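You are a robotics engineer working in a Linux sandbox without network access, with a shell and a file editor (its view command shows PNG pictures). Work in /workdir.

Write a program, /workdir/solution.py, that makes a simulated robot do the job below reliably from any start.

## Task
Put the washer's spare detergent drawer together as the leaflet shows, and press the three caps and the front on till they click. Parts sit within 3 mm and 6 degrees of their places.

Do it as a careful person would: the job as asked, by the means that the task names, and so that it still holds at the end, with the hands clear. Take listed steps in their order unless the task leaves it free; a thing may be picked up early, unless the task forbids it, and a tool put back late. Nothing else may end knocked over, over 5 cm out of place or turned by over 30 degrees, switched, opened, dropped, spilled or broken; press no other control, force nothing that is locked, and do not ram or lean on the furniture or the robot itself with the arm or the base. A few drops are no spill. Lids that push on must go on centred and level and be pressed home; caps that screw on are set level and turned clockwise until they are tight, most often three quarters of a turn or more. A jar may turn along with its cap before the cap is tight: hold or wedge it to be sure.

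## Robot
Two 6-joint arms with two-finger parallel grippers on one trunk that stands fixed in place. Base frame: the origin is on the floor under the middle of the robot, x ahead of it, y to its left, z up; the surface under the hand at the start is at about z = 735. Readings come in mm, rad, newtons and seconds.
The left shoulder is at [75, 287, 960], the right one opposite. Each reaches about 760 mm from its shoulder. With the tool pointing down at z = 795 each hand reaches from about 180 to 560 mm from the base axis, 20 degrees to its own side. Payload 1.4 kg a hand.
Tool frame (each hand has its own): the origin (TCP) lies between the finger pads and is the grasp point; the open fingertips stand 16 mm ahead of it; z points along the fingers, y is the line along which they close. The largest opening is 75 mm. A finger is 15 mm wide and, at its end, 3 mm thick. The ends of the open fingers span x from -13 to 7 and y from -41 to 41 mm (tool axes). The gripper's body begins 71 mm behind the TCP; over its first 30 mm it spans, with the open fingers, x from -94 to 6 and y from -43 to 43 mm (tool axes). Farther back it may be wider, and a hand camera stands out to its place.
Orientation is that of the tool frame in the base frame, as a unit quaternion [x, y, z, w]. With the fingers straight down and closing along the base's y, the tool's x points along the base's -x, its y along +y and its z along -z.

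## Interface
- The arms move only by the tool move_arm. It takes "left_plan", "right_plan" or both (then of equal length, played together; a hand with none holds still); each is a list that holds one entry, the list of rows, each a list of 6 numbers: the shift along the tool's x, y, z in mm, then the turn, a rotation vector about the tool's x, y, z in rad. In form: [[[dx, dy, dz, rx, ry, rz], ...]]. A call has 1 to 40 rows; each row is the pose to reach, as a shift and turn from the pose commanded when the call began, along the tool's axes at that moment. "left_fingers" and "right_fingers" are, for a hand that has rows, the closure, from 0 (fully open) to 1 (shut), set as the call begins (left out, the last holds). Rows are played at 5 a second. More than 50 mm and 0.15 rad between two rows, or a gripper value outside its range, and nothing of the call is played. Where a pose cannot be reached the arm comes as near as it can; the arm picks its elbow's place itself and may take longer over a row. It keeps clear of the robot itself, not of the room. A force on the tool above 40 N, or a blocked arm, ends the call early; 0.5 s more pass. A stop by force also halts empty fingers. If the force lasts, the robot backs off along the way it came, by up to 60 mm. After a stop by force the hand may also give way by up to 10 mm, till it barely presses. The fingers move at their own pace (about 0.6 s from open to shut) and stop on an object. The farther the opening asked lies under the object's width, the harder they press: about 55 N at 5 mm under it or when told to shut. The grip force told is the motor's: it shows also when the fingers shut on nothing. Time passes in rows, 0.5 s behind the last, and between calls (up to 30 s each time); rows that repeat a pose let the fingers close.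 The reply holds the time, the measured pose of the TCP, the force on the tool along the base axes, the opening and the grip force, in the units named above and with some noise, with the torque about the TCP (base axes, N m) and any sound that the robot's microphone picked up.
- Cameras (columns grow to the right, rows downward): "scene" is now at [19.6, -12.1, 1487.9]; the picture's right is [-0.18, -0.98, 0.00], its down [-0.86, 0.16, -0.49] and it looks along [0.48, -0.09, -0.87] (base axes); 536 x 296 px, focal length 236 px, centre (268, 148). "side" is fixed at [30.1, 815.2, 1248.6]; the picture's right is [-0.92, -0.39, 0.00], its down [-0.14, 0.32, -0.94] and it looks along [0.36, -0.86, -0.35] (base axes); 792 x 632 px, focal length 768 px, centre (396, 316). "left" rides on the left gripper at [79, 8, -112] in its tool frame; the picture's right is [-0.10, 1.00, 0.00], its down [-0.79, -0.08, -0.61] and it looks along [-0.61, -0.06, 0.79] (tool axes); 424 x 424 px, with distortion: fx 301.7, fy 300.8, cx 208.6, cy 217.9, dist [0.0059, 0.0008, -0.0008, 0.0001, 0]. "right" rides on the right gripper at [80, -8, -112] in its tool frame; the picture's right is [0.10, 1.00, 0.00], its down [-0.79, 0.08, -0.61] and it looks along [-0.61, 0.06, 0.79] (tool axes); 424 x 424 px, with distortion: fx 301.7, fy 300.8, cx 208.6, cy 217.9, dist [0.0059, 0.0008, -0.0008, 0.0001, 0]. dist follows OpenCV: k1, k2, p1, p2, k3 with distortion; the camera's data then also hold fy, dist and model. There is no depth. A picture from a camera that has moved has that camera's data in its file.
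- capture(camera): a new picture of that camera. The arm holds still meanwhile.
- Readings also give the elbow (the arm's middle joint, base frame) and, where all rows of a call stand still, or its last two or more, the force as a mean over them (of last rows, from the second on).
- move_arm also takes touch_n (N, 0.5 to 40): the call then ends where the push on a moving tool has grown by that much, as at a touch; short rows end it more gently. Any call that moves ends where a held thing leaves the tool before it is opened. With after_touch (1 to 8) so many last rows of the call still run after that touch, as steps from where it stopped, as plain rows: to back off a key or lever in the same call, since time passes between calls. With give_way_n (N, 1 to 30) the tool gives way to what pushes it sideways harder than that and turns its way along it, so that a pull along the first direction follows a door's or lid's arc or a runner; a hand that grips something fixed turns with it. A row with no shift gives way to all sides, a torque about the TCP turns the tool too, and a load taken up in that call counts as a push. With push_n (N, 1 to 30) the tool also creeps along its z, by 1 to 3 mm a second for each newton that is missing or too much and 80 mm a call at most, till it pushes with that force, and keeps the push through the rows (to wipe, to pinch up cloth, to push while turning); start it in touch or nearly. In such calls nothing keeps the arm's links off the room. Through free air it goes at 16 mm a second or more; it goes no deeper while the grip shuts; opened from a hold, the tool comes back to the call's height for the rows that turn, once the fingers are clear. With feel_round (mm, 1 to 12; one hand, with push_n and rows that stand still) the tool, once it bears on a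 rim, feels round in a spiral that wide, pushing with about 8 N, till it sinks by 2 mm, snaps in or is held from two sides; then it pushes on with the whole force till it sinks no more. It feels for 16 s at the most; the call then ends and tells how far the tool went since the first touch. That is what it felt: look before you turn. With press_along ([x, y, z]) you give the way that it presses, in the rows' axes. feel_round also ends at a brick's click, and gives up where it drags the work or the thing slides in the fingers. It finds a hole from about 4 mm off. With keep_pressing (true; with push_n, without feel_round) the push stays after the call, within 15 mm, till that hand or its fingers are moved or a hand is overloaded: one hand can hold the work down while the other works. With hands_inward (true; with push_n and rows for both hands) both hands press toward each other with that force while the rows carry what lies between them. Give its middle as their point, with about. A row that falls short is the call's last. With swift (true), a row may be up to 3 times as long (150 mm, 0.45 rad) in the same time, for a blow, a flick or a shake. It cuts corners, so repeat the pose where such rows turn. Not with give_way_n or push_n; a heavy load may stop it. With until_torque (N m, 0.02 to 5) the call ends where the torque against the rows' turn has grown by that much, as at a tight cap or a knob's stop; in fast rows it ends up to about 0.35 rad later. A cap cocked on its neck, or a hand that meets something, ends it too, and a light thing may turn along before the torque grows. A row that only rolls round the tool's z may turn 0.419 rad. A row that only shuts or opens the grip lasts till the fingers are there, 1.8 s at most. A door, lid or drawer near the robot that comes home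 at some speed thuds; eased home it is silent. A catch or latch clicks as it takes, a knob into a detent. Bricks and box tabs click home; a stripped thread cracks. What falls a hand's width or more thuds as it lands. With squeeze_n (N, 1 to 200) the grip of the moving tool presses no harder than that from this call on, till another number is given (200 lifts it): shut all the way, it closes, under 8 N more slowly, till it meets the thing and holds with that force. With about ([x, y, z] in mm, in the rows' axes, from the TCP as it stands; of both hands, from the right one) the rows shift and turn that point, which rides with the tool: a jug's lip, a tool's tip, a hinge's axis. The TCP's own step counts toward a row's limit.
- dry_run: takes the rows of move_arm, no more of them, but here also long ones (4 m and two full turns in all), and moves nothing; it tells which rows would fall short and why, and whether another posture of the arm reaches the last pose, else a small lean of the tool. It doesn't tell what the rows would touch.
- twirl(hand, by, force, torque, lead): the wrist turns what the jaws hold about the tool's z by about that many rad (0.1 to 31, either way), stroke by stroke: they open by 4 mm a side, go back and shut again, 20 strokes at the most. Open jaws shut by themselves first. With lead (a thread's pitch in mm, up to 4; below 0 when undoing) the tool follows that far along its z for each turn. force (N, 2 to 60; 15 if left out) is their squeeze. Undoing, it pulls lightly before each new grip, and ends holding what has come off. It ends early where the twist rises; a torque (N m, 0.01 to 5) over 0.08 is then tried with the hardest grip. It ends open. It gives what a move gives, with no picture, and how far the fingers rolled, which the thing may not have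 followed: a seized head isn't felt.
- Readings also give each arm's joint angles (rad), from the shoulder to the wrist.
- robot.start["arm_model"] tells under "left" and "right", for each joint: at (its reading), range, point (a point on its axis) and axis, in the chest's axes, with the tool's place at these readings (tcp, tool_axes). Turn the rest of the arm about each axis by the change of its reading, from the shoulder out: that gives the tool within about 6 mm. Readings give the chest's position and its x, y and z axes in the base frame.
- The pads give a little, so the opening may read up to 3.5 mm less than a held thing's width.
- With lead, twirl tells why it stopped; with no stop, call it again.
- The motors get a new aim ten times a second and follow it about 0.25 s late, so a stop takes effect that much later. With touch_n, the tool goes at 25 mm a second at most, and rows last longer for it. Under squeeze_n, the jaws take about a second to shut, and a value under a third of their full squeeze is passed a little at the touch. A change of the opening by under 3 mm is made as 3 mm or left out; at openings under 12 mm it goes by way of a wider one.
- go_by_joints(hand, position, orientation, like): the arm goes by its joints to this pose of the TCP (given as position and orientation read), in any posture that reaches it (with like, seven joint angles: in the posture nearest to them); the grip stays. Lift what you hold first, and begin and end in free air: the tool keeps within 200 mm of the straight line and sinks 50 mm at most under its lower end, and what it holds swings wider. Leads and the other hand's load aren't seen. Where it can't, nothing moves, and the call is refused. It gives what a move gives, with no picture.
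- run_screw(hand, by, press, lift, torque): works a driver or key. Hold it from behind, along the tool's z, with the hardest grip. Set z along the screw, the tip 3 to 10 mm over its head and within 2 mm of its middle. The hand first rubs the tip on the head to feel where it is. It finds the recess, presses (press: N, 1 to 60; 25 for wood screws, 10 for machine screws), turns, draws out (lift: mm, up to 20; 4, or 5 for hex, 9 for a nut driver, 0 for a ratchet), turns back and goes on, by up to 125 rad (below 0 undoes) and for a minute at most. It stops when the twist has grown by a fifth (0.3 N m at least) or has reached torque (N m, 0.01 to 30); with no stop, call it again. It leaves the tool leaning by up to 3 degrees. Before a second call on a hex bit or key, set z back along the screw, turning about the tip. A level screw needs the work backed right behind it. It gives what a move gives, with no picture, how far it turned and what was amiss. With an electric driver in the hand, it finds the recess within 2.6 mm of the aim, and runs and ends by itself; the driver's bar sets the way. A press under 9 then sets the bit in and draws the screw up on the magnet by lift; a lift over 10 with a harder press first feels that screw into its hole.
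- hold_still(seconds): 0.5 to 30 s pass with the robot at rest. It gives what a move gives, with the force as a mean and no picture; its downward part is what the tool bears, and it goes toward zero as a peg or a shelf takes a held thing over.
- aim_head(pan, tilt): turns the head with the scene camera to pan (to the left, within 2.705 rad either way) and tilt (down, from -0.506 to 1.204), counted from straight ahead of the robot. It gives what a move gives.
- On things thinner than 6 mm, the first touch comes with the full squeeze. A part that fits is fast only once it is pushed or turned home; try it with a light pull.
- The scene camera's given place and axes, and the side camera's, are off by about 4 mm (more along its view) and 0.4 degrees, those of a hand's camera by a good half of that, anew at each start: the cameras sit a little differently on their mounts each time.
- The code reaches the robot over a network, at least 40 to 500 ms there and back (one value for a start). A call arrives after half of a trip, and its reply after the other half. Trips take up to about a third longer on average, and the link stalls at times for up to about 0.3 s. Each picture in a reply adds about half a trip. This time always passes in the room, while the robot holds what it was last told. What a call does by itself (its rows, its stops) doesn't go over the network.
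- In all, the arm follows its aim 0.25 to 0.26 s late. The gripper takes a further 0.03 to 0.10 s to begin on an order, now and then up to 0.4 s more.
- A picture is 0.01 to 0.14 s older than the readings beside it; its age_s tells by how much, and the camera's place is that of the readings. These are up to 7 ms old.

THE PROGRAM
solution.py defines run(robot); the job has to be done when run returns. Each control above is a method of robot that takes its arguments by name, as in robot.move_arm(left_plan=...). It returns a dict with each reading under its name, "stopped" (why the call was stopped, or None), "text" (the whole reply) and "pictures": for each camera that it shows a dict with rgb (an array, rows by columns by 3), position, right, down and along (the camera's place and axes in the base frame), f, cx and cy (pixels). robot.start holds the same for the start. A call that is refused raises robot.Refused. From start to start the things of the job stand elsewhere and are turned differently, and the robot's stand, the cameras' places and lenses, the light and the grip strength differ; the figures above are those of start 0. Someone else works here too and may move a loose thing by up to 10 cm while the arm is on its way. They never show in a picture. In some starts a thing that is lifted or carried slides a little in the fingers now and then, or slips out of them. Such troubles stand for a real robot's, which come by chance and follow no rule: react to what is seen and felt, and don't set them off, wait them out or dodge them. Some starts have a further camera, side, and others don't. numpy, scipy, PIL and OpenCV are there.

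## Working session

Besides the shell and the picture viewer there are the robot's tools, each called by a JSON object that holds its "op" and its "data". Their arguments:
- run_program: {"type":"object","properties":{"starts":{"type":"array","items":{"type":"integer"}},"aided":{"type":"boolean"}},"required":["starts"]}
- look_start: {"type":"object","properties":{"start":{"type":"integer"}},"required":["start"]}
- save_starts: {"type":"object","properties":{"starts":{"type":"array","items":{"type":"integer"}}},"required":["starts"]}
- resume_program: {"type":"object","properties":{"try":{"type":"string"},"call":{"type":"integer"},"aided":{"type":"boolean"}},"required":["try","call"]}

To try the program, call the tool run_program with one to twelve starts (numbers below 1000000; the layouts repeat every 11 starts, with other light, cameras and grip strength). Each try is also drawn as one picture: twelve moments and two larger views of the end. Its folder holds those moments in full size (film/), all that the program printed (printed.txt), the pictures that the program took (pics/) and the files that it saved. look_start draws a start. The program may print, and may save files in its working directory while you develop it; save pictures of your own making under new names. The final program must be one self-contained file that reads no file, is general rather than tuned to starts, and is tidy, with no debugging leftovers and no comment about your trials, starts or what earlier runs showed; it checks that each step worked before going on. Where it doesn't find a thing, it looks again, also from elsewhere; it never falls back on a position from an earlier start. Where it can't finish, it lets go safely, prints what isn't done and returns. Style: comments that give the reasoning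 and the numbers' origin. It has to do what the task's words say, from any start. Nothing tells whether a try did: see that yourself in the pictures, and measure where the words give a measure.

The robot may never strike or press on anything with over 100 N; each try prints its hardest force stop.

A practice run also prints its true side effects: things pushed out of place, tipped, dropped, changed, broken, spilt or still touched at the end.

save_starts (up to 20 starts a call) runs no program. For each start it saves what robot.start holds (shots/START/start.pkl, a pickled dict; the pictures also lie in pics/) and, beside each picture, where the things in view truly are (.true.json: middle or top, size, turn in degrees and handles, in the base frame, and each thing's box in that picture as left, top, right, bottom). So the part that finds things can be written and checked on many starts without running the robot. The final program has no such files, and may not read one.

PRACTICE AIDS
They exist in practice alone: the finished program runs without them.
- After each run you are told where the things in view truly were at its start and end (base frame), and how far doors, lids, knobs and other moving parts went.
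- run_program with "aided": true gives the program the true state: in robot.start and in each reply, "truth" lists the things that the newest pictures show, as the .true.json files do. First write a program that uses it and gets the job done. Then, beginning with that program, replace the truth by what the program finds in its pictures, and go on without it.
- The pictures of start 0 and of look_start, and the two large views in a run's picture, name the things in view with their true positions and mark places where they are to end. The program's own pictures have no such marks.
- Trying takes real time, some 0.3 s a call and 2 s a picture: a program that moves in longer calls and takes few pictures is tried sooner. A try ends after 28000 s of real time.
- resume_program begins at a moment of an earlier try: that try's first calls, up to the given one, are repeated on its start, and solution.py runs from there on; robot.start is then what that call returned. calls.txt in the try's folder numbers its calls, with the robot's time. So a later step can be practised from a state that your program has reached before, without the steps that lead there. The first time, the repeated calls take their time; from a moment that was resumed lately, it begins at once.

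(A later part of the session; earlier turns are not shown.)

View /workdir/runs/002_start4/pics/000_side.png

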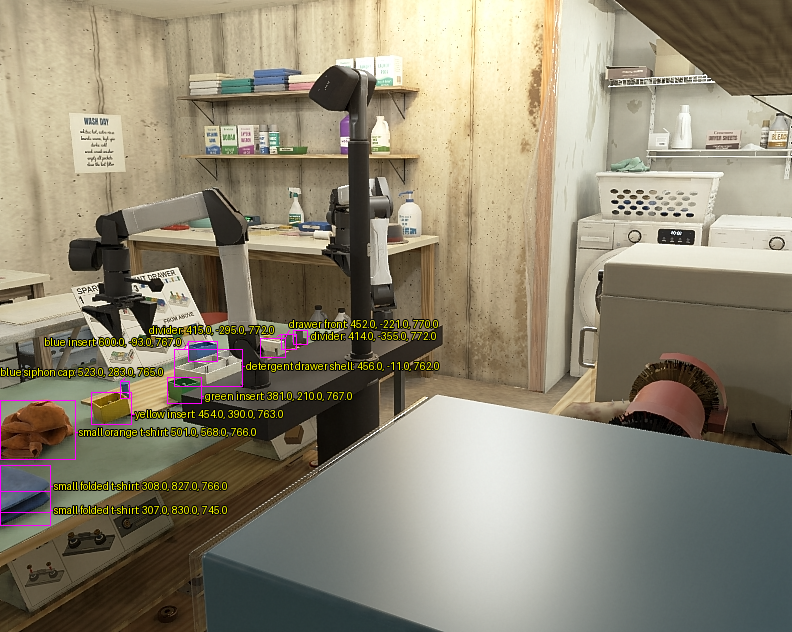

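```bash
cd /workdir; python3 -c "
import cv2,numpy as np
ims=[cv2.imread(f'shots/{s}/pics/000_side.png') for s in range(20)]
print([i.shape for i in ims])
ims=[cv2.resize(i,(660,526),interpolation=cv2.INTER_AREA) for i in ims]
cv2.imwrite('m_side.png',np.vstack([np.hstack(ims[1+i*3:1+i*3+3]) for i in range(3)]))
"
```

```text
[(632, 792, 3), (632, 792, 3), (632, 792, 3), (632, 792, 3), (632, 792, 3), (632, 792, 3), (632, 792, 3), (632, 792, 3), (632, 792, 3), (632, 792, 3), (632, 792, 3), (632, 792, 3), (632, 792, 3), (632, 792, 3), (632, 792, 3), (632, 792, 3), (632, 792, 3), (632, 792, 3), (632, 792, 3), (632, 792, 3)]
```

View /workdir/m_side.png

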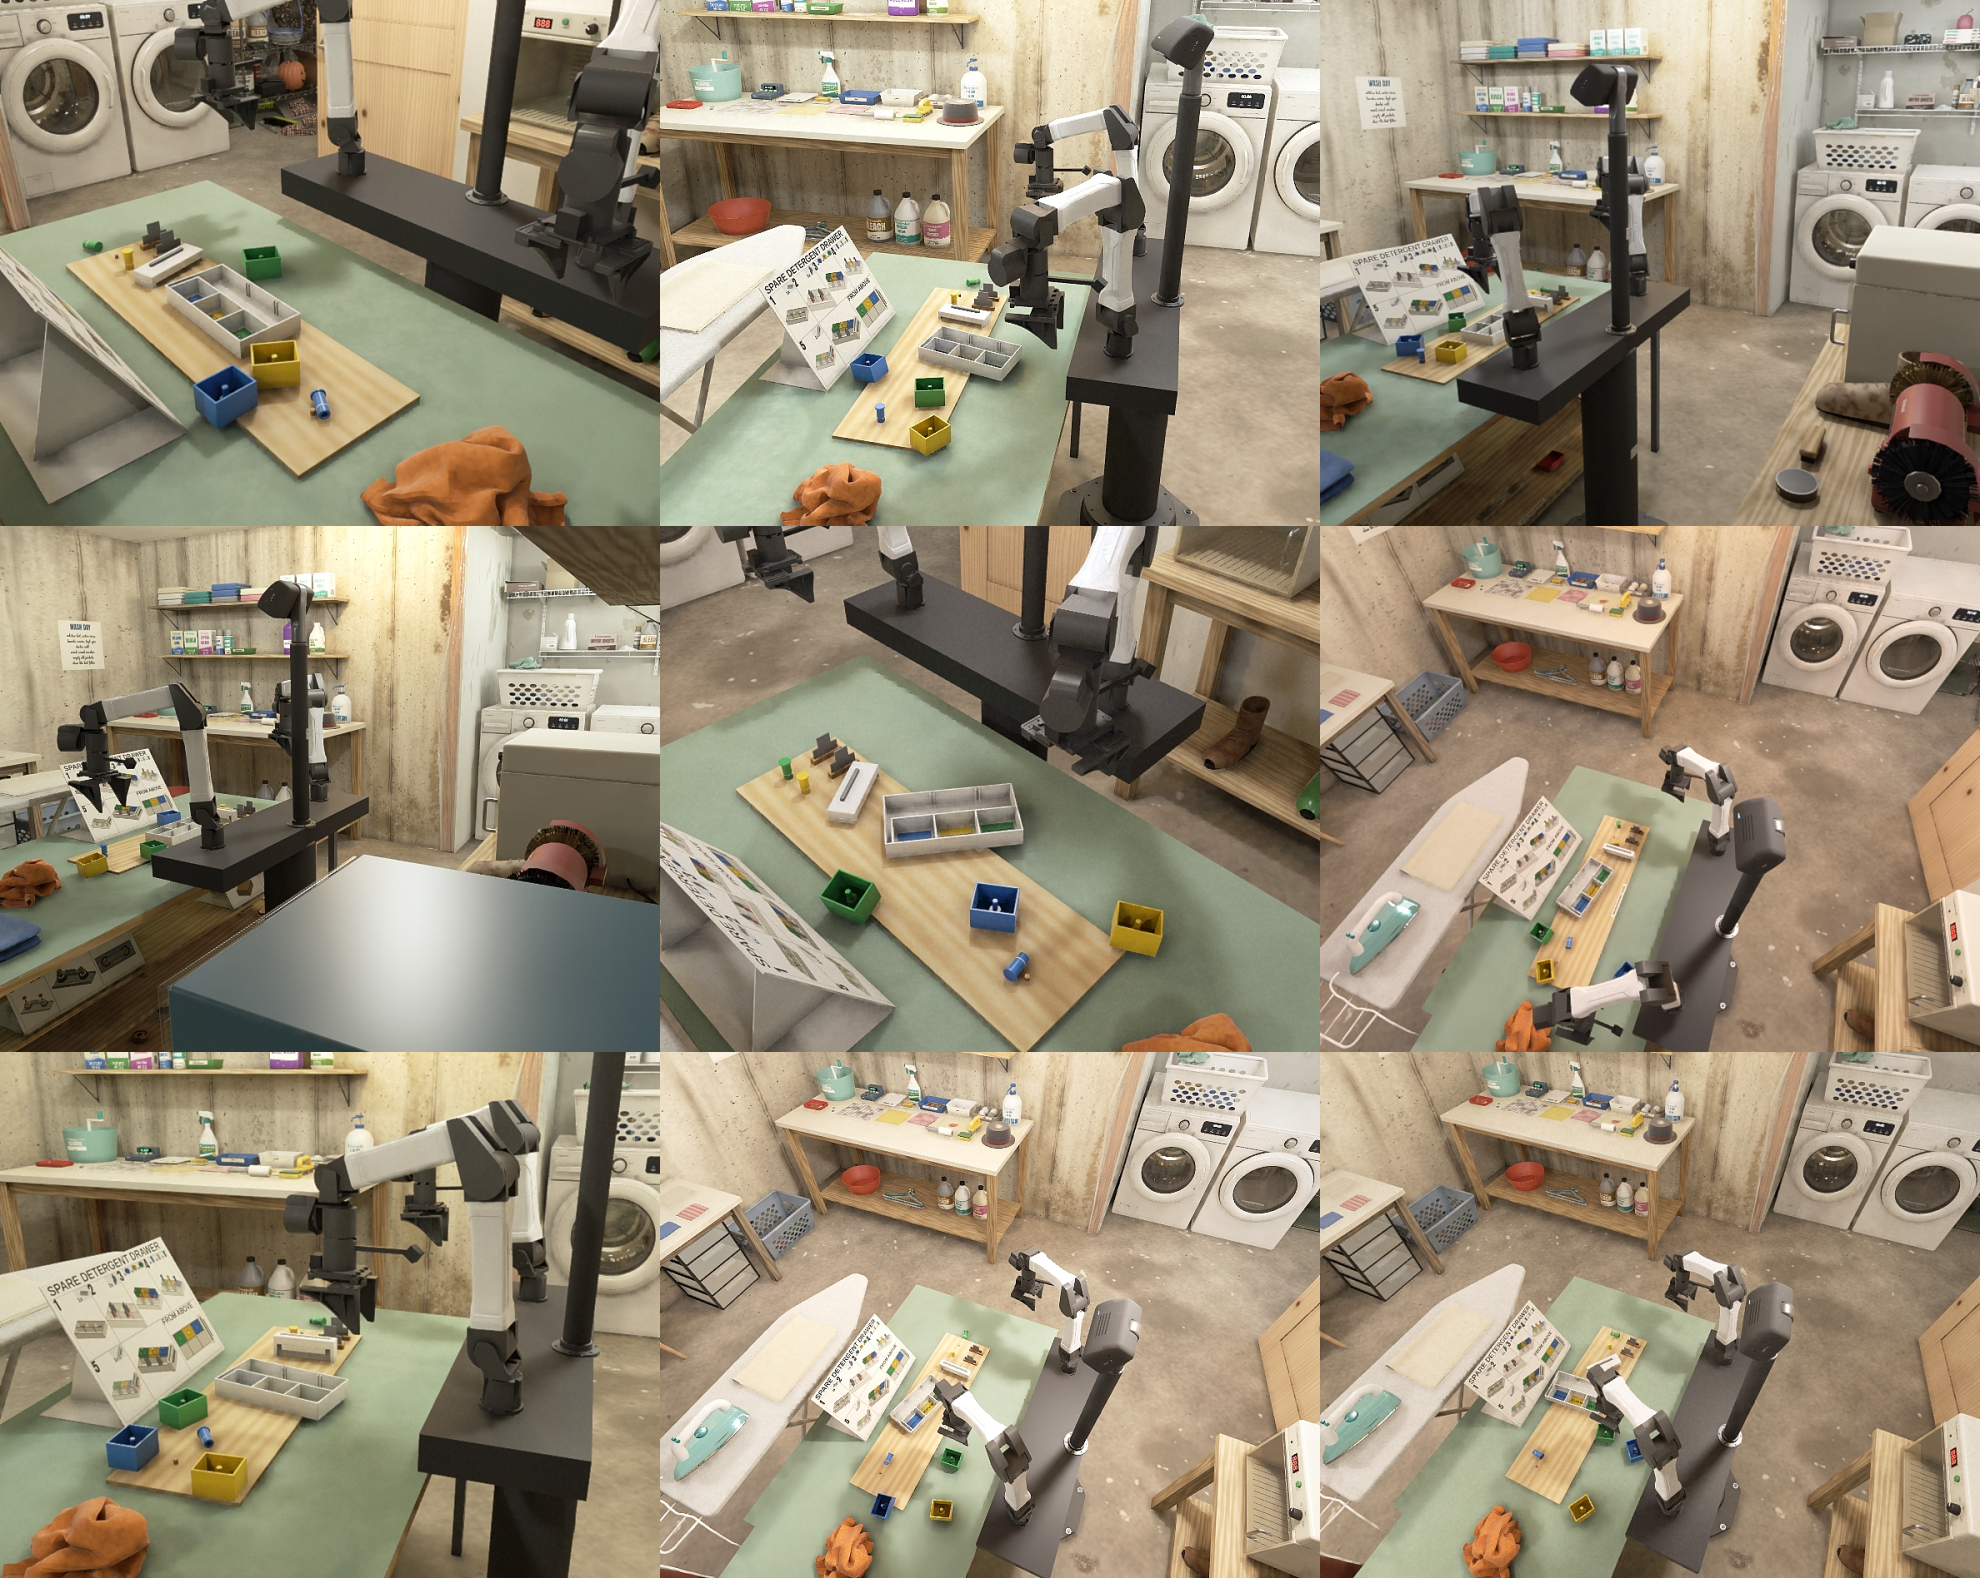

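```bash
mkdir -p /workdir/dev; cd /workdir; cat > dev/kin0.py <<'E'
import numpy as np, pickle, cv2, time
from scipy.spatial.transform import Rotation as Rot

def rotv(v): return Rot.from_rotvec(v).as_matrix()
def logr(R): return Rot.from_matrix(R).as_rotvec()
def pose(R=None,p=(0,0,0)):
    T=np.eye(4)
    if R is not None: T[:3,:3]=R
    T[:3,3]=p
    return T
def inv(T):
    return pose(T[:3,:3].T,-T[:3,:3].T@T[:3,3])
def Rx(a): return rotv([a,0,0])
def Ry(a): return rotv([0,a,0])
def Rz(a): return rotv([0,0,a])
DOWN=np.diag([-1.,1,-1])
D=np.radians
J=[0,1,3,4,5,6]
class Kin:
    def __init__(s,start,side):
        m=start['arm_model'][side]
        C=np.array(start['chest axes']).T; c=np.array(start['chest position'])
        s.q0=np.array(m['at'])[J]; s.rng=np.array(m['range'])[J]
        s.pt=np.array(m['point'])[J]@C.T+c
        s.ax=np.array(m['axis'])[J]@C.T; s.ax/=np.linalg.norm(s.ax,axis=1)[:,None]
        s.T0=pose(Rot.from_matrix(C@np.array(m['tool_axes']).T).as_matrix(),C@m['tcp']+c)
    def fk(s,q,jac=False):
        T=np.eye(4); A=[];P=[]
        for i in range(6):
            A.append(T[:3,:3]@s.ax[i]); P.append(T[:3,:3]@s.pt[i]+T[:3,3])
            R=cv2.Rodrigues(s.ax[i]*(q[i]-s.q0[i]))[0]
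            T=T@pose(R,s.pt[i]-R@s.pt[i])
        T=T@s.T0
        if not jac: return T
        A=np.array(A);P=np.array(P)
        return T,np.vstack([np.cross(A,T[:3,3]-P).T,A.T])
    def ik(s,T,q=None,margin=0.03):
        q=np.array(s.q0 if q is None else q,float)
        W=np.array([1,1,1,200,200,200.])
        for it in range(60):
            F,Jm=s.fk(q,True)
            e=np.r_[T[:3,3]-F[:3,3],cv2.Rodrigues(T[:3,:3]@F[:3,:3].T)[0].ravel()]*W
            if np.linalg.norm(e)<0.05: return q
            Jw=Jm*W[:,None]
            dq=np.linalg.solve(Jw.T@Jw+25*np.eye(6),Jw.T@e)
            dq*=min(1,0.4/np.abs(dq).max())
            q=np.clip(q+dq,s.rng[:,0]+margin,s.rng[:,1]-margin)
        return None
def read_pose(r,side): return pose(Rot.from_quat(r[side+'_orientation']).as_matrix(),r[side+'_position'])
def cam_pose(p): return pose(Rot.from_matrix(np.array([p['right'],p['down'],p['along']]).T).as_matrix(),p['position'])
class Arm:
    def __init__(s,robot,side,start=None):
        s.robot=robot; s.side=side; s.kin=Kin(start or robot.start,side)
        s.r=robot.start; s.cmd=read_pose(s.r,side)
        s.cam=None
        if side in s.r['pictures']: s.cam=inv(s.cmd)@cam_pose(s.r['pictures'][side])
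    @property
    def T(s): return read_pose(s.r,s.side)
    @property
    def q(s): return np.array(s.r[s.side+'_joint angles'])[J]
    def rows(s,Ts):
        I=inv(s.cmd)
        return [[*map(float,(I@T)[:3,3]),*map(float,logr((I@T)[:3,:3]))] for T in Ts]
    def play(s,Ts,fingers=None,**kw):
        for i in range(0,len(Ts),40):
            part=Ts[i:i+40]
            a={s.side+'_plan':[s.rows(part)]}
            if fingers is not None: a[s.side+'_fingers']=fingers
            s.r=s.robot.move_arm(**a,**kw); s.cmd=part[-1].copy()
            if s.r['stopped']: print('STOP',s.r['text']); break
        return s.r
    def line(s,T,step=30,rstep=0.1,hold=2,**kw):
        d=T[:3,3]-s.cmd[:3,3]; w=logr(T[:3,:3]@s.cmd[:3,:3].T)
        n=max(1,int(np.ceil(max(np.linalg.norm(d)/step,np.linalg.norm(w)/rstep))))
        return s.play([pose(rotv(w*k/n)@s.cmd[:3,:3],s.cmd[:3,3]+d*k/n) for k in range(1,n+1)]+[T]*hold,**kw)
    def joint(s,T,hold=2,**kw):
        q0=s.kin.ik(s.cmd,s.q,0); q1=s.kin.ik(T,q0)
        if q1 is None: q1=s.kin.ik(T)
        if q1 is None: print('unreachable'); return None
        if q0 is None: q0=s.q
        n=2
        while True:
            Ts=[s.cmd]+[s.kin.fk(q0+(q1-q0)*k/n) for k in range(1,n+1)]
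            if all(np.linalg.norm(a[:3,3]-b[:3,3])<40 and np.linalg.norm(logr(a[:3,:3].T@b[:3,:3]))<0.13 for a,b in zip(Ts,Ts[1:])): break
            n+=1
        return s.play(Ts[1:]+[T]*hold,**kw)
    def aim(s,target,R,dist,px=(208,130)):
        v=np.array([(px[0]-208.6)/301.7,(px[1]-217.9)/300.8,1]); v/=np.linalg.norm(v)
        pt=s.cam[:3,:3]@v*dist+s.cam[:3,3]
        return pose(R,np.array(target)-R@pt)
E
cat > dev/x1.py <<'E'
LOG=[]
def snap(robot,arm,tag):
    r=robot.capture(camera=arm.side)
    LOG.append(dict(tag=tag,side=arm.side,r=r,cmd=arm.cmd.copy()))
    e=inv(arm.cmd)@read_pose(r,arm.side)
    print(len(LOG)-1,tag,'q',np.round(arm.q,2),'err base',np.round(read_pose(r,arm.side)[:3,3]-arm.cmd[:3,3],1),np.round(np.degrees(logr(e[:3,:3])),2),'F',r[arm.side+'_wrist_force'])
def run(robot):
    L=Arm(robot,'left'); R=Arm(robot,'right')
    print(robot.start.keys())
    tr={}
    for t in robot.start['truth']: tr[t['name']]=t
    print(robot.start['truth'])
    print(L.cam,R.cam)
    def view(a,tag,tgt,yaw,tilt,dist,px=(208,130),roll=0):
        T=a.aim(tgt,Rz(D(yaw))@Ry(D(-tilt))@DOWN@Rz(D(roll)),dist,px)
        if T[2,3]<835: print('low',tag,T[2,3]); return
        r=a.joint(T)
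        if r is None: return
        if len(LOG)==0: print(r['text'], r.keys(), r['pictures'].keys())
        snap(robot,a,tag)
    sh=tr['detergent drawer shell']['centre']
    for yaw,tilt,dist in[(0,0,300),(30,10,260),(30,25,260),(60,0,260),(90,0,260),(-30,0,260),(110,0,240)]:
        view(R,'shell',sh,yaw,tilt,dist)
    fr=tr['drawer front']['centre']
    for yaw,tilt,dist in[(90,0,220),(60,20,230),(0,0,220),(-45,0,220),(-90,0,220),(0,25,240)]:
        view(R,'front',fr,yaw,tilt,dist)
    for yaw,tilt,dist in[(-90,0,210),(-45,0,210),(0,0,210),(45,10,220),(90,0,210)]:
        view(R,'div',[440,-335,770],yaw,tilt,dist)
    R.joint(pose(DOWN,[280,-450,980]))
    for tgt,yaw,tilt,dist in[([770,-50,900],-20,30,420),([770,50,900],-20,30,300),([770,-60,900],-20,30,280),([740,-100,850],-20,30,280)]:
        view(L,'leaf',tgt,yaw,tilt,dist,(208,120))
    for yaw,tilt,dist in[(-90,0,240),(-60,0,240),(-30,20,260)]:
        view(L,'shell',sh,yaw,tilt,dist)
    for yaw,tilt,dist in[(0,0,200),(-45,0,200),(45,20,220)]:
        view(L,'ins',tr['green insert']['centre'],yaw,tilt,dist)
    view(L,'cap',[523,283,765],0,15,200)
    pickle.dump((robot.start,LOG),open('log.pkl','wb'))
E
cat dev/kin0.py dev/x1.py > solution.py
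```

```text
(no output)
```

{"op": "run_program", "data": {"starts": [4], "aided": true}}

```text
start 4: the program crashed; ended at 4 s after 2 calls; force stops 0; side effects: none; picture: runs/003_start4/film.png
truly, at the start (base frame, mm): detergent drawer shell middle [456.0, -11.0, 762.0], turned -91.0 degrees; divider middle [415.0, -295.0, 772.0], turned -91.0 degrees; divider middle [414.0, -355.0, 772.0], turned -91.0 degrees; green insert middle [381.0, 210.0, 767.0], turned -14.0 degrees; yellow insert middle [454.0, 390.0, 763.0], turned -106.0 degrees; blue insert middle [600.0, -93.0, 767.0], turned 73.0 degrees; green siphon cap middle [486.0, -369.0, 755.0], turned 89.0 degrees; yellow siphon cap middle [505.0, -297.0, 765.0], turned -91.0 degrees; blue siphon cap middle [523.0, 283.0, 765.0], turned -91.0 degrees; drawer front middle [452.0, -221.0, 770.0], turned -91.0 degrees; small orange t-shirt middle [501.0, 568.0, 766.0], its own corners (two of the hem, then the upper outer ends) [[469.0, 557.0, 744.0], [495.0, 550.0, 736.0], [559.0, 482.0, 736.0], [474.0, 668.0, 737.0]], the middle of its top edge [545.0, 585.0, 737.0], 21% lying open; small folded t-shirt middle [308.0, 827.0, 766.0], turned -89.0 degrees; small folded t-shirt middle [307.0, 830.0, 745.0], turned -91.0 degrees
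truly, at the end (base frame, mm): detergent drawer shell middle [456.0, -11.0, 762.0], turned -91.0 degrees; divider middle [415.0, -295.0, 772.0], turned -91.0 degrees; divider middle [414.0, -355.0, 772.0], turned -91.0 degrees; green insert middle [381.0, 210.0, 767.0], turned -14.0 degrees; yellow insert middle [454.0, 390.0, 763.0], turned -106.0 degrees; blue insert middle [600.0, -93.0, 767.0], turned 73.0 degrees; blue siphon cap middle [523.0, 283.0, 765.0], turned -91.0 degrees; drawer front middle [452.0, -221.0, 770.0], turned -91.0 degrees; washer drawer parts board middle [486.0, -21.0, 745.0], turned -91.0 degrees; small orange t-shirt middle [501.0, 568.0, 766.0], its own corners (two of the hem, then the upper outer ends) [[469.0, 557.0, 744.0], [495.0, 550.0, 736.0], [559.0, 482.0, 736.0], [474.0, 668.0, 737.0]], the middle of its top edge [545.0, 585.0, 737.0], 21% lying open; detergent drawer leaflet middle [776.0, -26.0, 868.0], turned -90.0 degrees; small folded t-shirt middle [308.0, 827.0, 766.0], turned -89.0 degrees; small folded t-shirt middle [307.0, 830.0, 745.0], turned -91.0 degrees
9.73008660e-02 -7.88280473e-01 -6.07574224e-01  8.02371608e+01]
 [ 9.95254980e-01  7.69070025e-02  5.96056938e-02 -8.50980725e+00]
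 [-2.59292161e-04 -6.10490957e-01  7.92023184e-01 -1.11252871e+02]
 [ 0.00000000e+00  0.00000000e+00  0.00000000e+00  1.00000000e+00]]
unreachable
clock: 4.2
left_position: [266.7, 454.7, 991.7]
left_orientation: [-0.003, 1.0, 0.004, -0.004]
left_wrist_force: [-0.2, 0.6, 0.5]
left_mean force: [0.15, -0.07, -0.12]
left_moment: [-0.04, 0.03, 0.01]
left_width: 75.0
left_gripper_force: 0.1
left_joint angles: [-0.548, 0.089, 0.0, 1.689, 1.367, 1.581, -0.541]
left_elbow: [97.0, 322.9, 1223.0]
right_position: [416.0, -31.1, 893.6]
right_orientation: [-0.264, 0.961, 0.026, 0.076]
right_wrist_force: [-5.2, -3.0, -1.7]
right_mean force: [-4.92, -3.34, -1.3]
right_moment: [0.0, 0.09, 0.05]
right_width: 75.0
right_gripper_force: 0.1
right_joint angles: [0.639, 0.747, 0.0, 1.127, 1.107, 1.578, 0.103]
right_elbow: [220.1, -181.2, 1153.7]
right joints allow a turn about the tool's z of: [1.92, -2.269]
chest position: [0.1, -0.2, 960.0]
chest axes: [[1.0, 0.0, 0.0], [0.0, 1.0, 0.0], [0.0, 0.0, 1.0]]
head pan, tilt: [0.009, 1.016] dict_keys(['stopped', 'text', 'clock', 'left_position', 'left_orientation', 'left_wrist_force', 'left_mean force', 'left_moment', 'left_width', 'left_gripper_force', 'left_joint angles', 'left_elbow', 'right_position', 'right_orientation', 'right_wrist_force', 'right_mean force', 'right_moment', 'right_width', 'right_gripper_force', 'right_joint angles', 'right_elbow', "right joints allow a turn about the tool's z of", 'chest position', 'chest axes', 'head pan, tilt', 'truth', 'pictures']) dict_keys([])
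Traceback (most recent call last):
  File "solution.py", line 113, in run
    view(R,'shell',sh,yaw,tilt,dist)
    ~~~~^^^^^^^^^^^^^^^^^^^^^^^^^^^^
  File "solution.py", line 110, in view
    snap(robot,a,tag)
    ~~~~^^^^^^^^^^^^^
  File "solution.py", line 95, in snap
    e=inv(arm.cmd)@read_pose(r,arm.side)
                   ~~~~~~~~~^^^^^^^^^^^^
  File "solution.py", line 49, in read_pose
    def read_pose(r,side): return pose(Rot.from_quat(r[side+'_orientation']).as_matrix(),r[side+'_position'])
                                                     ~^^^^^^^^^^^^^^^^^^^^^
KeyError: 'right_orientation'
```

```bash
cd /workdir; python3 - <<'E'
s=open('dev/x1.py').read()
s=s.replace("""    r=robot.capture(camera=arm.side)
""","""    c=robot.capture(camera=arm.side)
    if not LOG: print(c['text'],c.keys())
    r=dict(arm.r); r.update(c)
""")
open('dev/x1.py','w').write(s)
E
cat dev/kin0.py dev/x1.py > solution.py; ls -R runs/003_start4; cat runs/003_start4/calls.txt | cut -c1-300
```

```text
runs/003_start4:
calls.txt
film
film.png
pics
printed.txt
solution.py

runs/003_start4/film:
00_0s.png
01_0s.png
02_0s.png
03_0s.png
04_0s.png
05_0s.png
06_4s.png
07_4s.png
08_4s.png
09_4s.png
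10_4s.png
11_4s.png

runs/003_start4/pics:
000_left.json
000_left.png
000_right.json
000_right.png
000_scene.json
000_scene.png
000_side.json
000_side.png
002_right.json
002_right.png
1 4.2 s move_arm
2 4.4 s capture
```

{"op": "run_program", "data": {"starts": [4], "aided": true}}

```text
start 4: the program ran to its end; ended at 59 s after 39 calls; force stops 0; side effects: none; picture: runs/004_start4/film.png
truly, at the start (base frame, mm): detergent drawer shell middle [456.0, -11.0, 762.0], turned -91.0 degrees; divider middle [415.0, -295.0, 772.0], turned -91.0 degrees; divider middle [414.0, -355.0, 772.0], turned -91.0 degrees; green insert middle [381.0, 210.0, 767.0], turned -14.0 degrees; yellow insert middle [454.0, 390.0, 763.0], turned -106.0 degrees; blue insert middle [600.0, -93.0, 767.0], turned 73.0 degrees; green siphon cap middle [486.0, -369.0, 755.0], turned 89.0 degrees; yellow siphon cap middle [505.0, -297.0, 765.0], turned -91.0 degrees; blue siphon cap middle [523.0, 283.0, 765.0], turned -91.0 degrees; drawer front middle [452.0, -221.0, 770.0], turned -91.0 degrees; small orange t-shirt middle [501.0, 568.0, 766.0], its own corners (two of the hem, then the upper outer ends) [[469.0, 557.0, 744.0], [495.0, 550.0, 736.0], [559.0, 482.0, 736.0], [474.0, 668.0, 737.0]], the middle of its top edge [545.0, 585.0, 737.0], 21% lying open; small folded t-shirt middle [308.0, 827.0, 766.0], turned -89.0 degrees; small folded t-shirt middle [307.0, 830.0, 745.0], turned -91.0 degrees
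truly, at the end (base frame, mm): detergent drawer shell middle [456.0, -11.0, 762.0], turned -91.0 degrees; divider middle [415.0, -295.0, 772.0], turned -91.0 degrees; divider middle [414.0, -355.0, 772.0], turned -91.0 degrees; green insert middle [381.0, 210.0, 767.0], turned -14.0 degrees; yellow insert middle [454.0, 390.0, 763.0], turned -106.0 degrees; blue insert middle [600.0, -93.0, 767.0], turned 73.0 degrees; green siphon cap middle [486.0, -369.0, 755.0], turned 89.0 degrees; yellow siphon cap middle [505.0, -297.0, 765.0], turned -91.0 degrees; blue siphon cap middle [523.0, 283.0, 765.0], turned -91.0 degrees; drawer front middle [452.0, -221.0, 770.0], turned -91.0 degrees; small orange t-shirt middle [501.0, 568.0, 766.0], its own corners (two of the hem, then the upper outer ends) [[469.0, 557.0, 744.0], [495.0, 550.0, 736.0], [559.0, 482.0, 736.0], [474.0, 668.0, 737.0]], the middle of its top edge [545.0, 585.0, 737.0], 21% lying open; washer drawer parts board middle [486.0, -21.0, 745.0], turned -91.0 degrees; detergent drawer leaflet middle [776.0, -26.0, 868.0], turned -90.0 degrees; drum support leaflet middle [459.0, 510.0, 548.0], turned -90.0 degrees
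 'right_mean force', 'right_moment', 'right_width', 'right_gripper_force', 'right_joint angles', 'right_elbow', "right joints allow a turn about the tool's z of", 'chest position', 'chest axes', 'head pan, tilt', 'truth', 'pictures']) dict_keys([])
taken dict_keys(['stopped', 'text', 'taken', 'truth', 'pictures'])
0 shell q [0.64 0.75 1.13 1.11 1.58 0.1 ] err base [-8.5 -1.6  5.1] [-0.68  0.8  -0.66] F [-5.2, -3.0, -1.7]
1 shell q [0.65 0.43 1.75 0.55 1.61 0.11] err base [-1.5 -1.9 -4.7] [-0.63  1.57 -0.4 ] F [4.6, 1.7, 0.0]
unreachable
unreachable
unreachable
2 shell q [ 0.7   1.03  0.68  1.41  1.58 -1.21] err base [ 2.  -3.8  6.6] [1.12 0.2  0.88] F [-6.6, -6.6, -2.2]
3 front q [ 0.31  0.62  1.5   1.05  1.58 -1.25] err base [-1.5 -1.3 -4. ] [-0.97  0.97  0.4 ] F [3.6, 2.3, -0.2]
4 front q [ 0.09  0.4   1.81  0.75  1.3  -0.94] err base [-0.3 -1.2 -4.5] [-0.66  1.62 -0.6 ] F [4.2, 0.9, 0.9]
5 front q [0.18 0.72 1.3  1.11 1.56 0.17] err base [-0.3  0.   2.9] [-0.8  -0.69 -0.46] F [-5.3, -0.9, -1.3]
6 front q [0.12 0.7  1.38 1.09 1.56 0.88] err base [-1.6  3.5 -6.2] [ 0.78  1.29 -1.06] F [5.4, 1.1, 0.7]
7 front q [0.09 0.57 1.59 1.01 1.56 1.65] err base [-2.4  3.8 -6.1] [ 1.54  0.41 -0.97] F [4.9, 0.9, 0.0]
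8 front q [0.25 0.18 2.1  0.45 1.67 0.24] err base [-0.3  1.1 -3.1] [-0.12  1.35  0.5 ] F [3.6, 0.5, -0.5]
9 div q [-0.21  0.52  1.66  0.96  1.58  1.34] err base [-2.7 -0.3  2.3] [-0.08 -0.73 -0.97] F [-4.6, 0.9, -0.8]
10 div q [-0.16  0.63  1.48  1.02  1.58  0.64] err base [-1.2 -2.   2.1] [ 0.16 -0.81  1.16] F [-5.7, 0.2, 0.5]
11 div q [-0.08  0.66  1.43  1.04  1.58 -0.06] err base [-2.4 -1.   2.8] [ 0.57 -0.57  0.8 ] F [-4.8, -0.1, -0.6]
12 div q [-0.09  0.48  1.71  0.86  1.45 -0.86] err base [-1.3  1.5 -4.7] [-0.54  1.19  0.36] F [4.9, 0.0, 0.7]
13 div q [ 0.03  0.48  1.71  0.93  1.56 -1.52] err base [2.  0.3 3.6] [ 1.05 -0.89  0.97] F [-2.5, -0.3, 0.6]
unreachable
unreachable
unreachable
unreachable
unreachable
unreachable
14 shell q [0.69 0.54 1.52 0.74 1.61 0.15] err base [-6.6  3.5  2.3] [0.6  0.92 0.59] F [-2.1, 2.7, -0.7]
15 ins q [0.24 0.55 1.72 0.88 1.58 0.23] err base [ 2.9  0.7 -6.2] [-0.46 -0.23  0.46] F [3.8, -1.2, -0.4]
16 ins q [ 0.33  0.53  1.74  0.88  1.58 -0.43] err base [ 3.7  2.2 -5.1] [-0.23  0.34 -1.1 ] F [3.7, -1.3, -1.1]
17 ins q [0.4  0.25 2.06 0.72 1.88 1.16] err base [-0.2  0.6 -3.2] [-0.6   1.    0.77] F [3.2, -0.7, -0.5]
18 cap q [0.04 0.68 1.44 0.74 1.59 0.05] err base [0.1 1.1 5.7] [-0.45 -0.74 -0.75] F [-7.0, 0.1, -0.5]
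```

```bash
cd /workdir; ls runs/004_start4; cat > dev/mont.py <<'E'
import cv2,numpy as np,sys,pickle
def mont(ims,cols,out,scale=1.0,labels=None):
    ims=[cv2.resize(i,None,fx=scale,fy=scale,interpolation=cv2.INTER_CUBIC if scale>1 else cv2.INTER_AREA) for i in ims]
    h=max(i.shape[0] for i in ims); w=max(i.shape[1] for i in ims)
    rows=(len(ims)+cols-1)//cols
    M=np.zeros((rows*h,cols*w,3),np.uint8)
    for k,i in enumerate(ims):
        i=i.copy()
        cv2.putText(i,str(k if labels is None else labels[k]),(4,16),0,0.55,(255,0,255),2)
        M[k//cols*h:k//cols*h+i.shape[0],k%cols*w:k%cols*w+i.shape[1]]=i
    cv2.imwrite(out,M)
if __name__=='__main__':
    st,LOG=pickle.load(open(sys.argv[1],'rb'))
    idx=eval(sys.argv[2]); 
    mont([list(LOG[i]['r']['pictures'].values())[0]['rgb'][...,::-1] for i in idx],int(sys.argv[3]),'m.png',float(sys.argv[4]),list(idx))
E
python3 dev/mont.py runs/004_start4/log.pkl "range(19)" 5 0.95
```

```text
calls.txt
film
film.png
log.pkl
pics
printed.txt
solution.py
```

View /workdir/m.png

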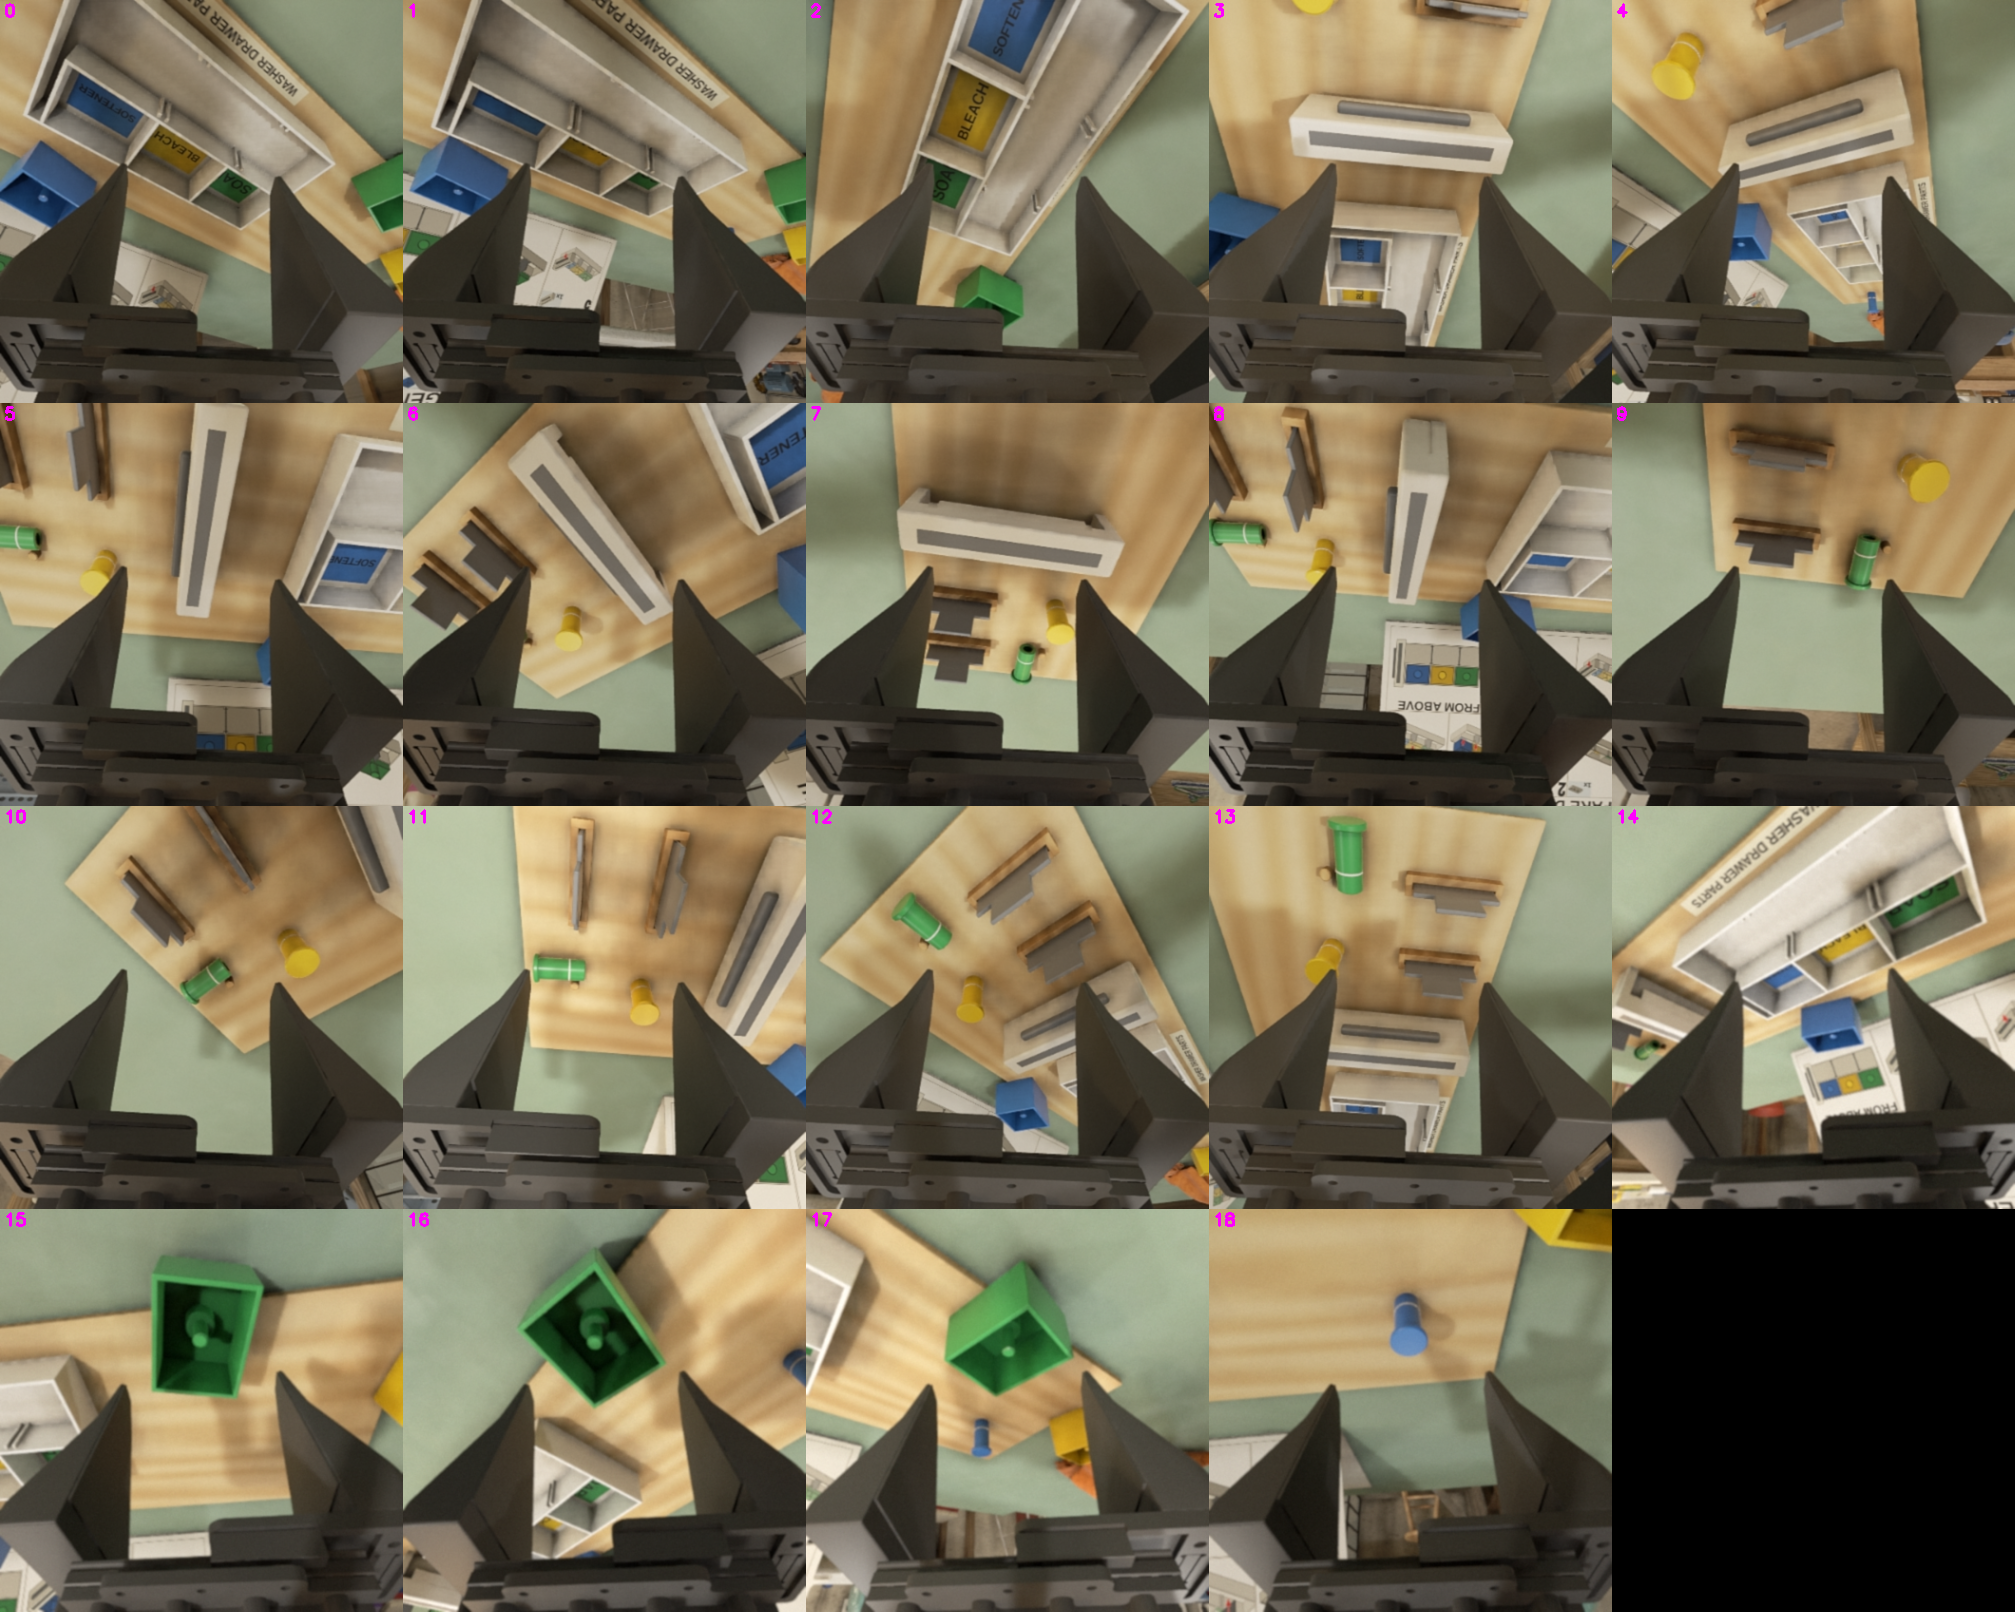

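```bash
cd /workdir; python3 dev/mont.py runs/004_start4/log.pkl "[0,2,6,8]" 2 2.3
```

```text
(no output)
```

View /workdir/m.png

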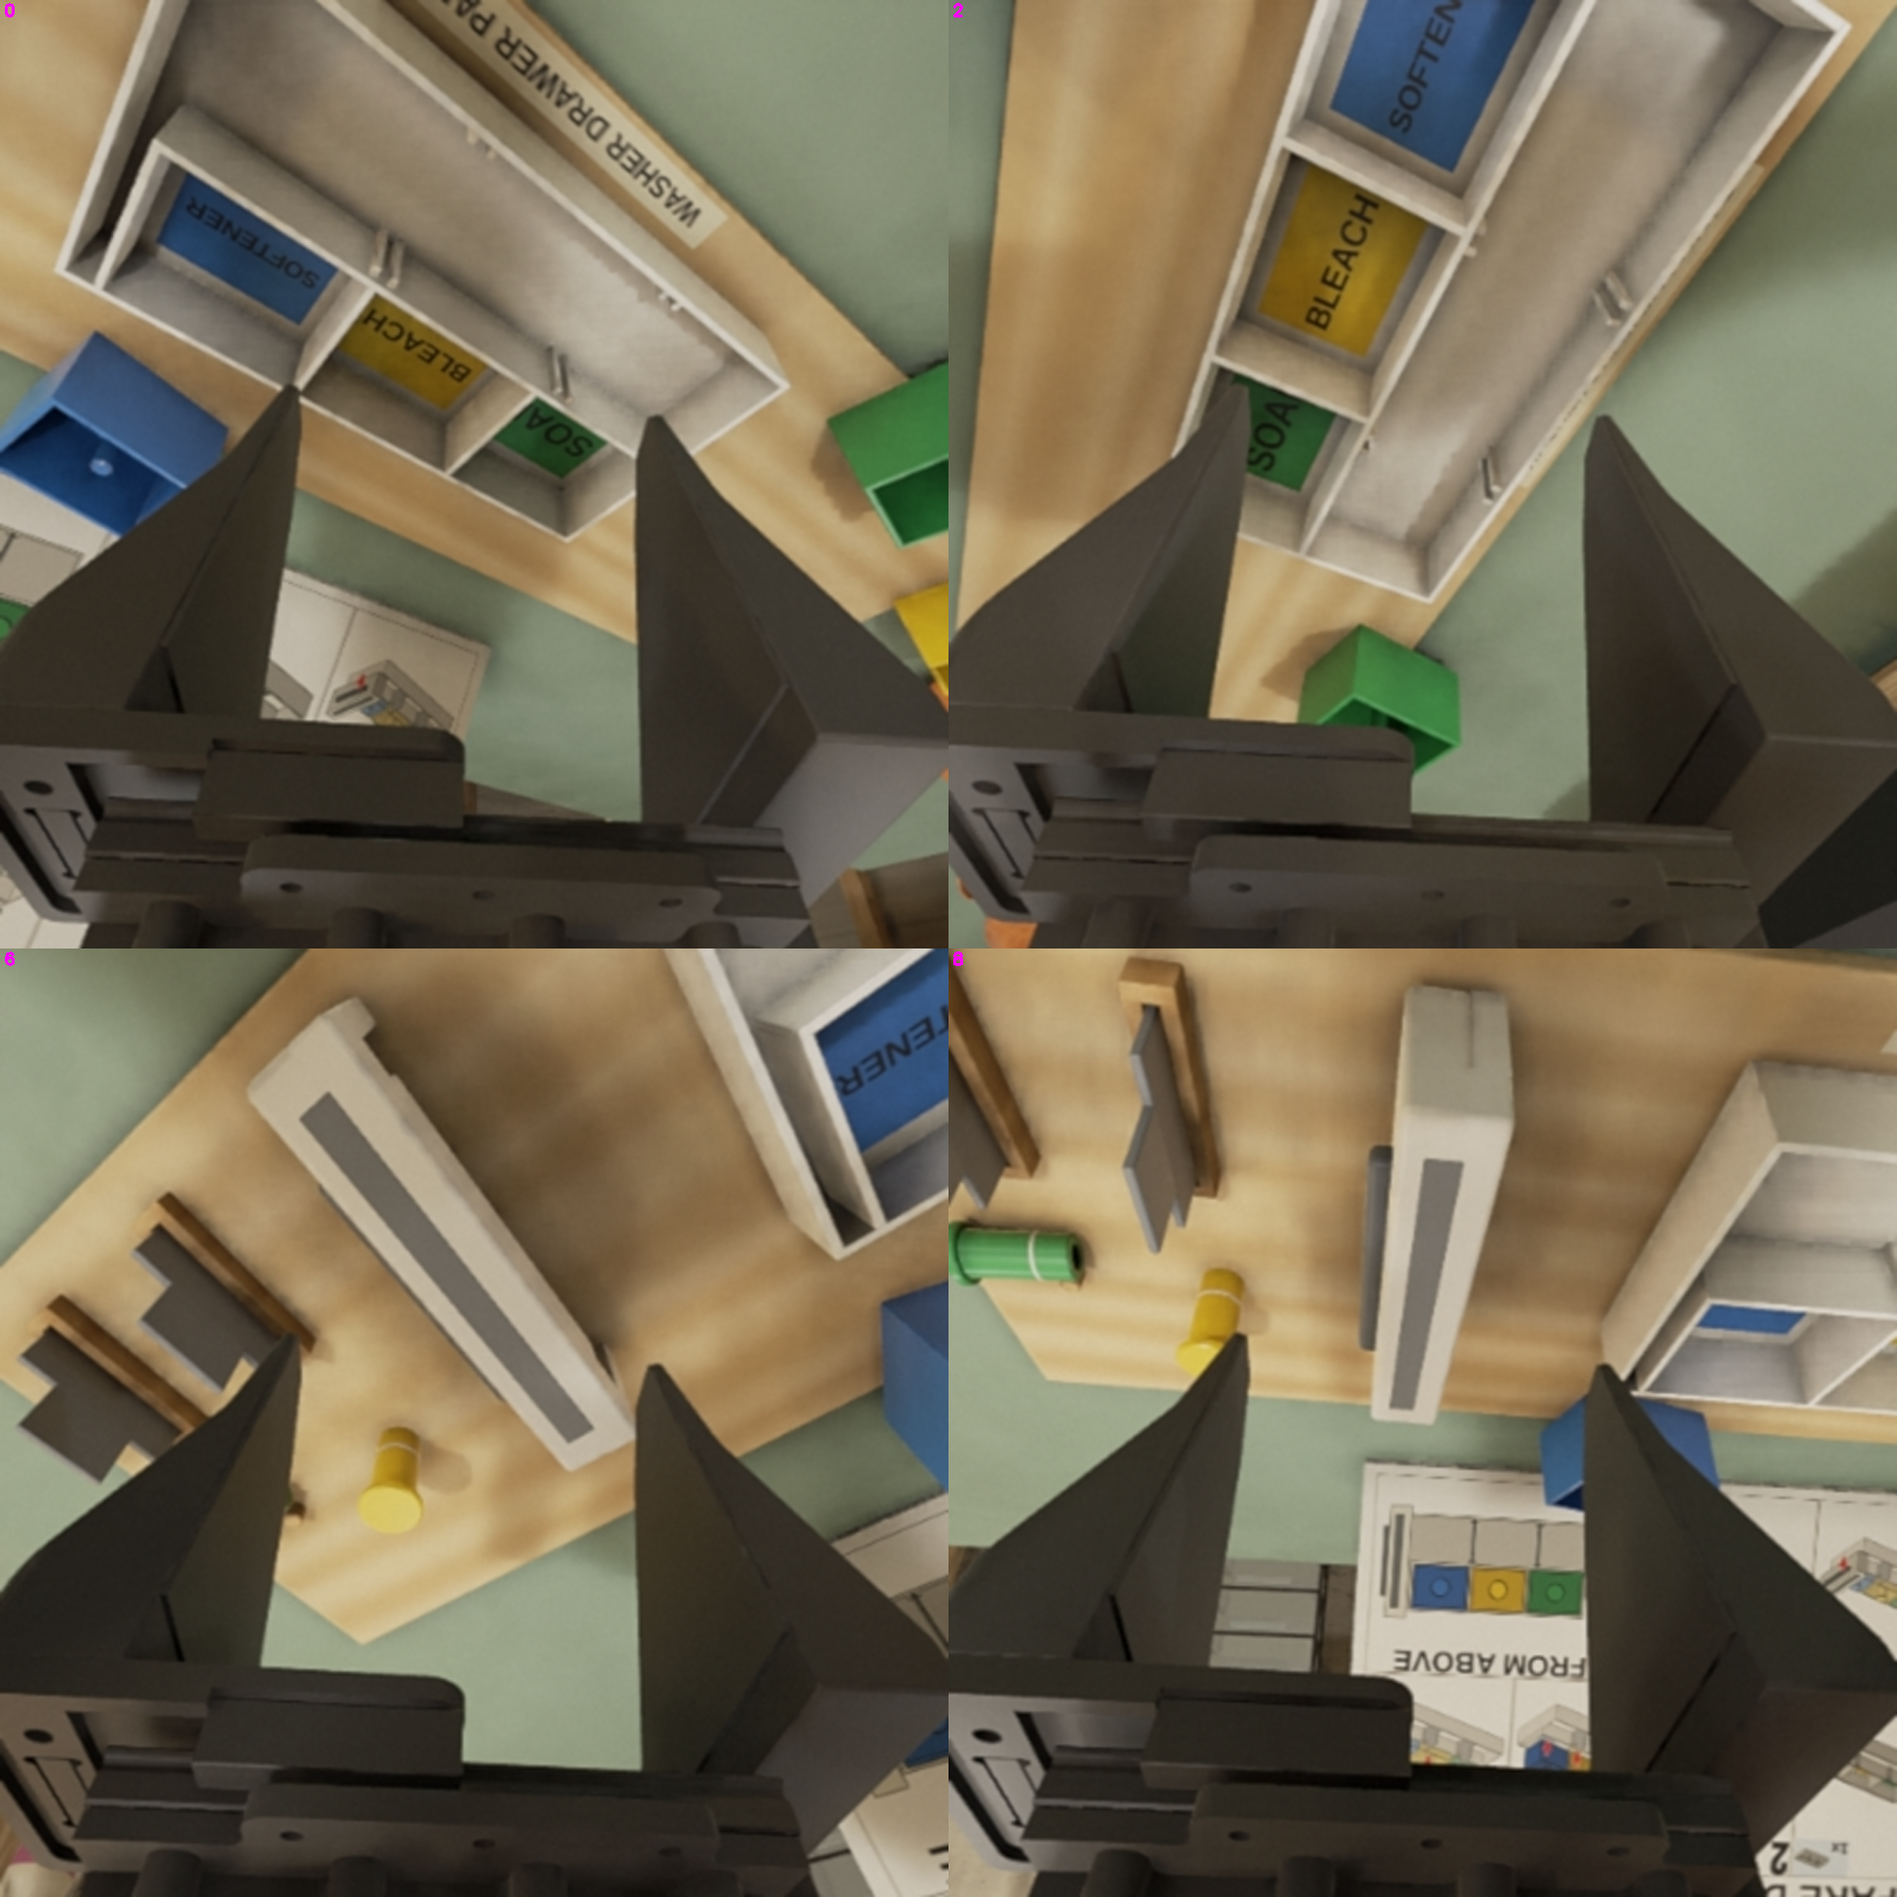

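```bash
cd /workdir; python3 -c "
import cv2,numpy as np,sys
sys.path.insert(0,'dev')
from mont import mont
L=lambda s:cv2.imread(f'shots/{s}/pics/000_side.png')
mont([L(7)[300:450,250:450],L(1)[240:390,130:330],L(5)[250:400,90:290],L(5)[290:440,250:450],L(18)[300:450,250:450],L(1)[400:550,210:410]],3,'z.png',3.3)
"
```

```text
(no output)
```

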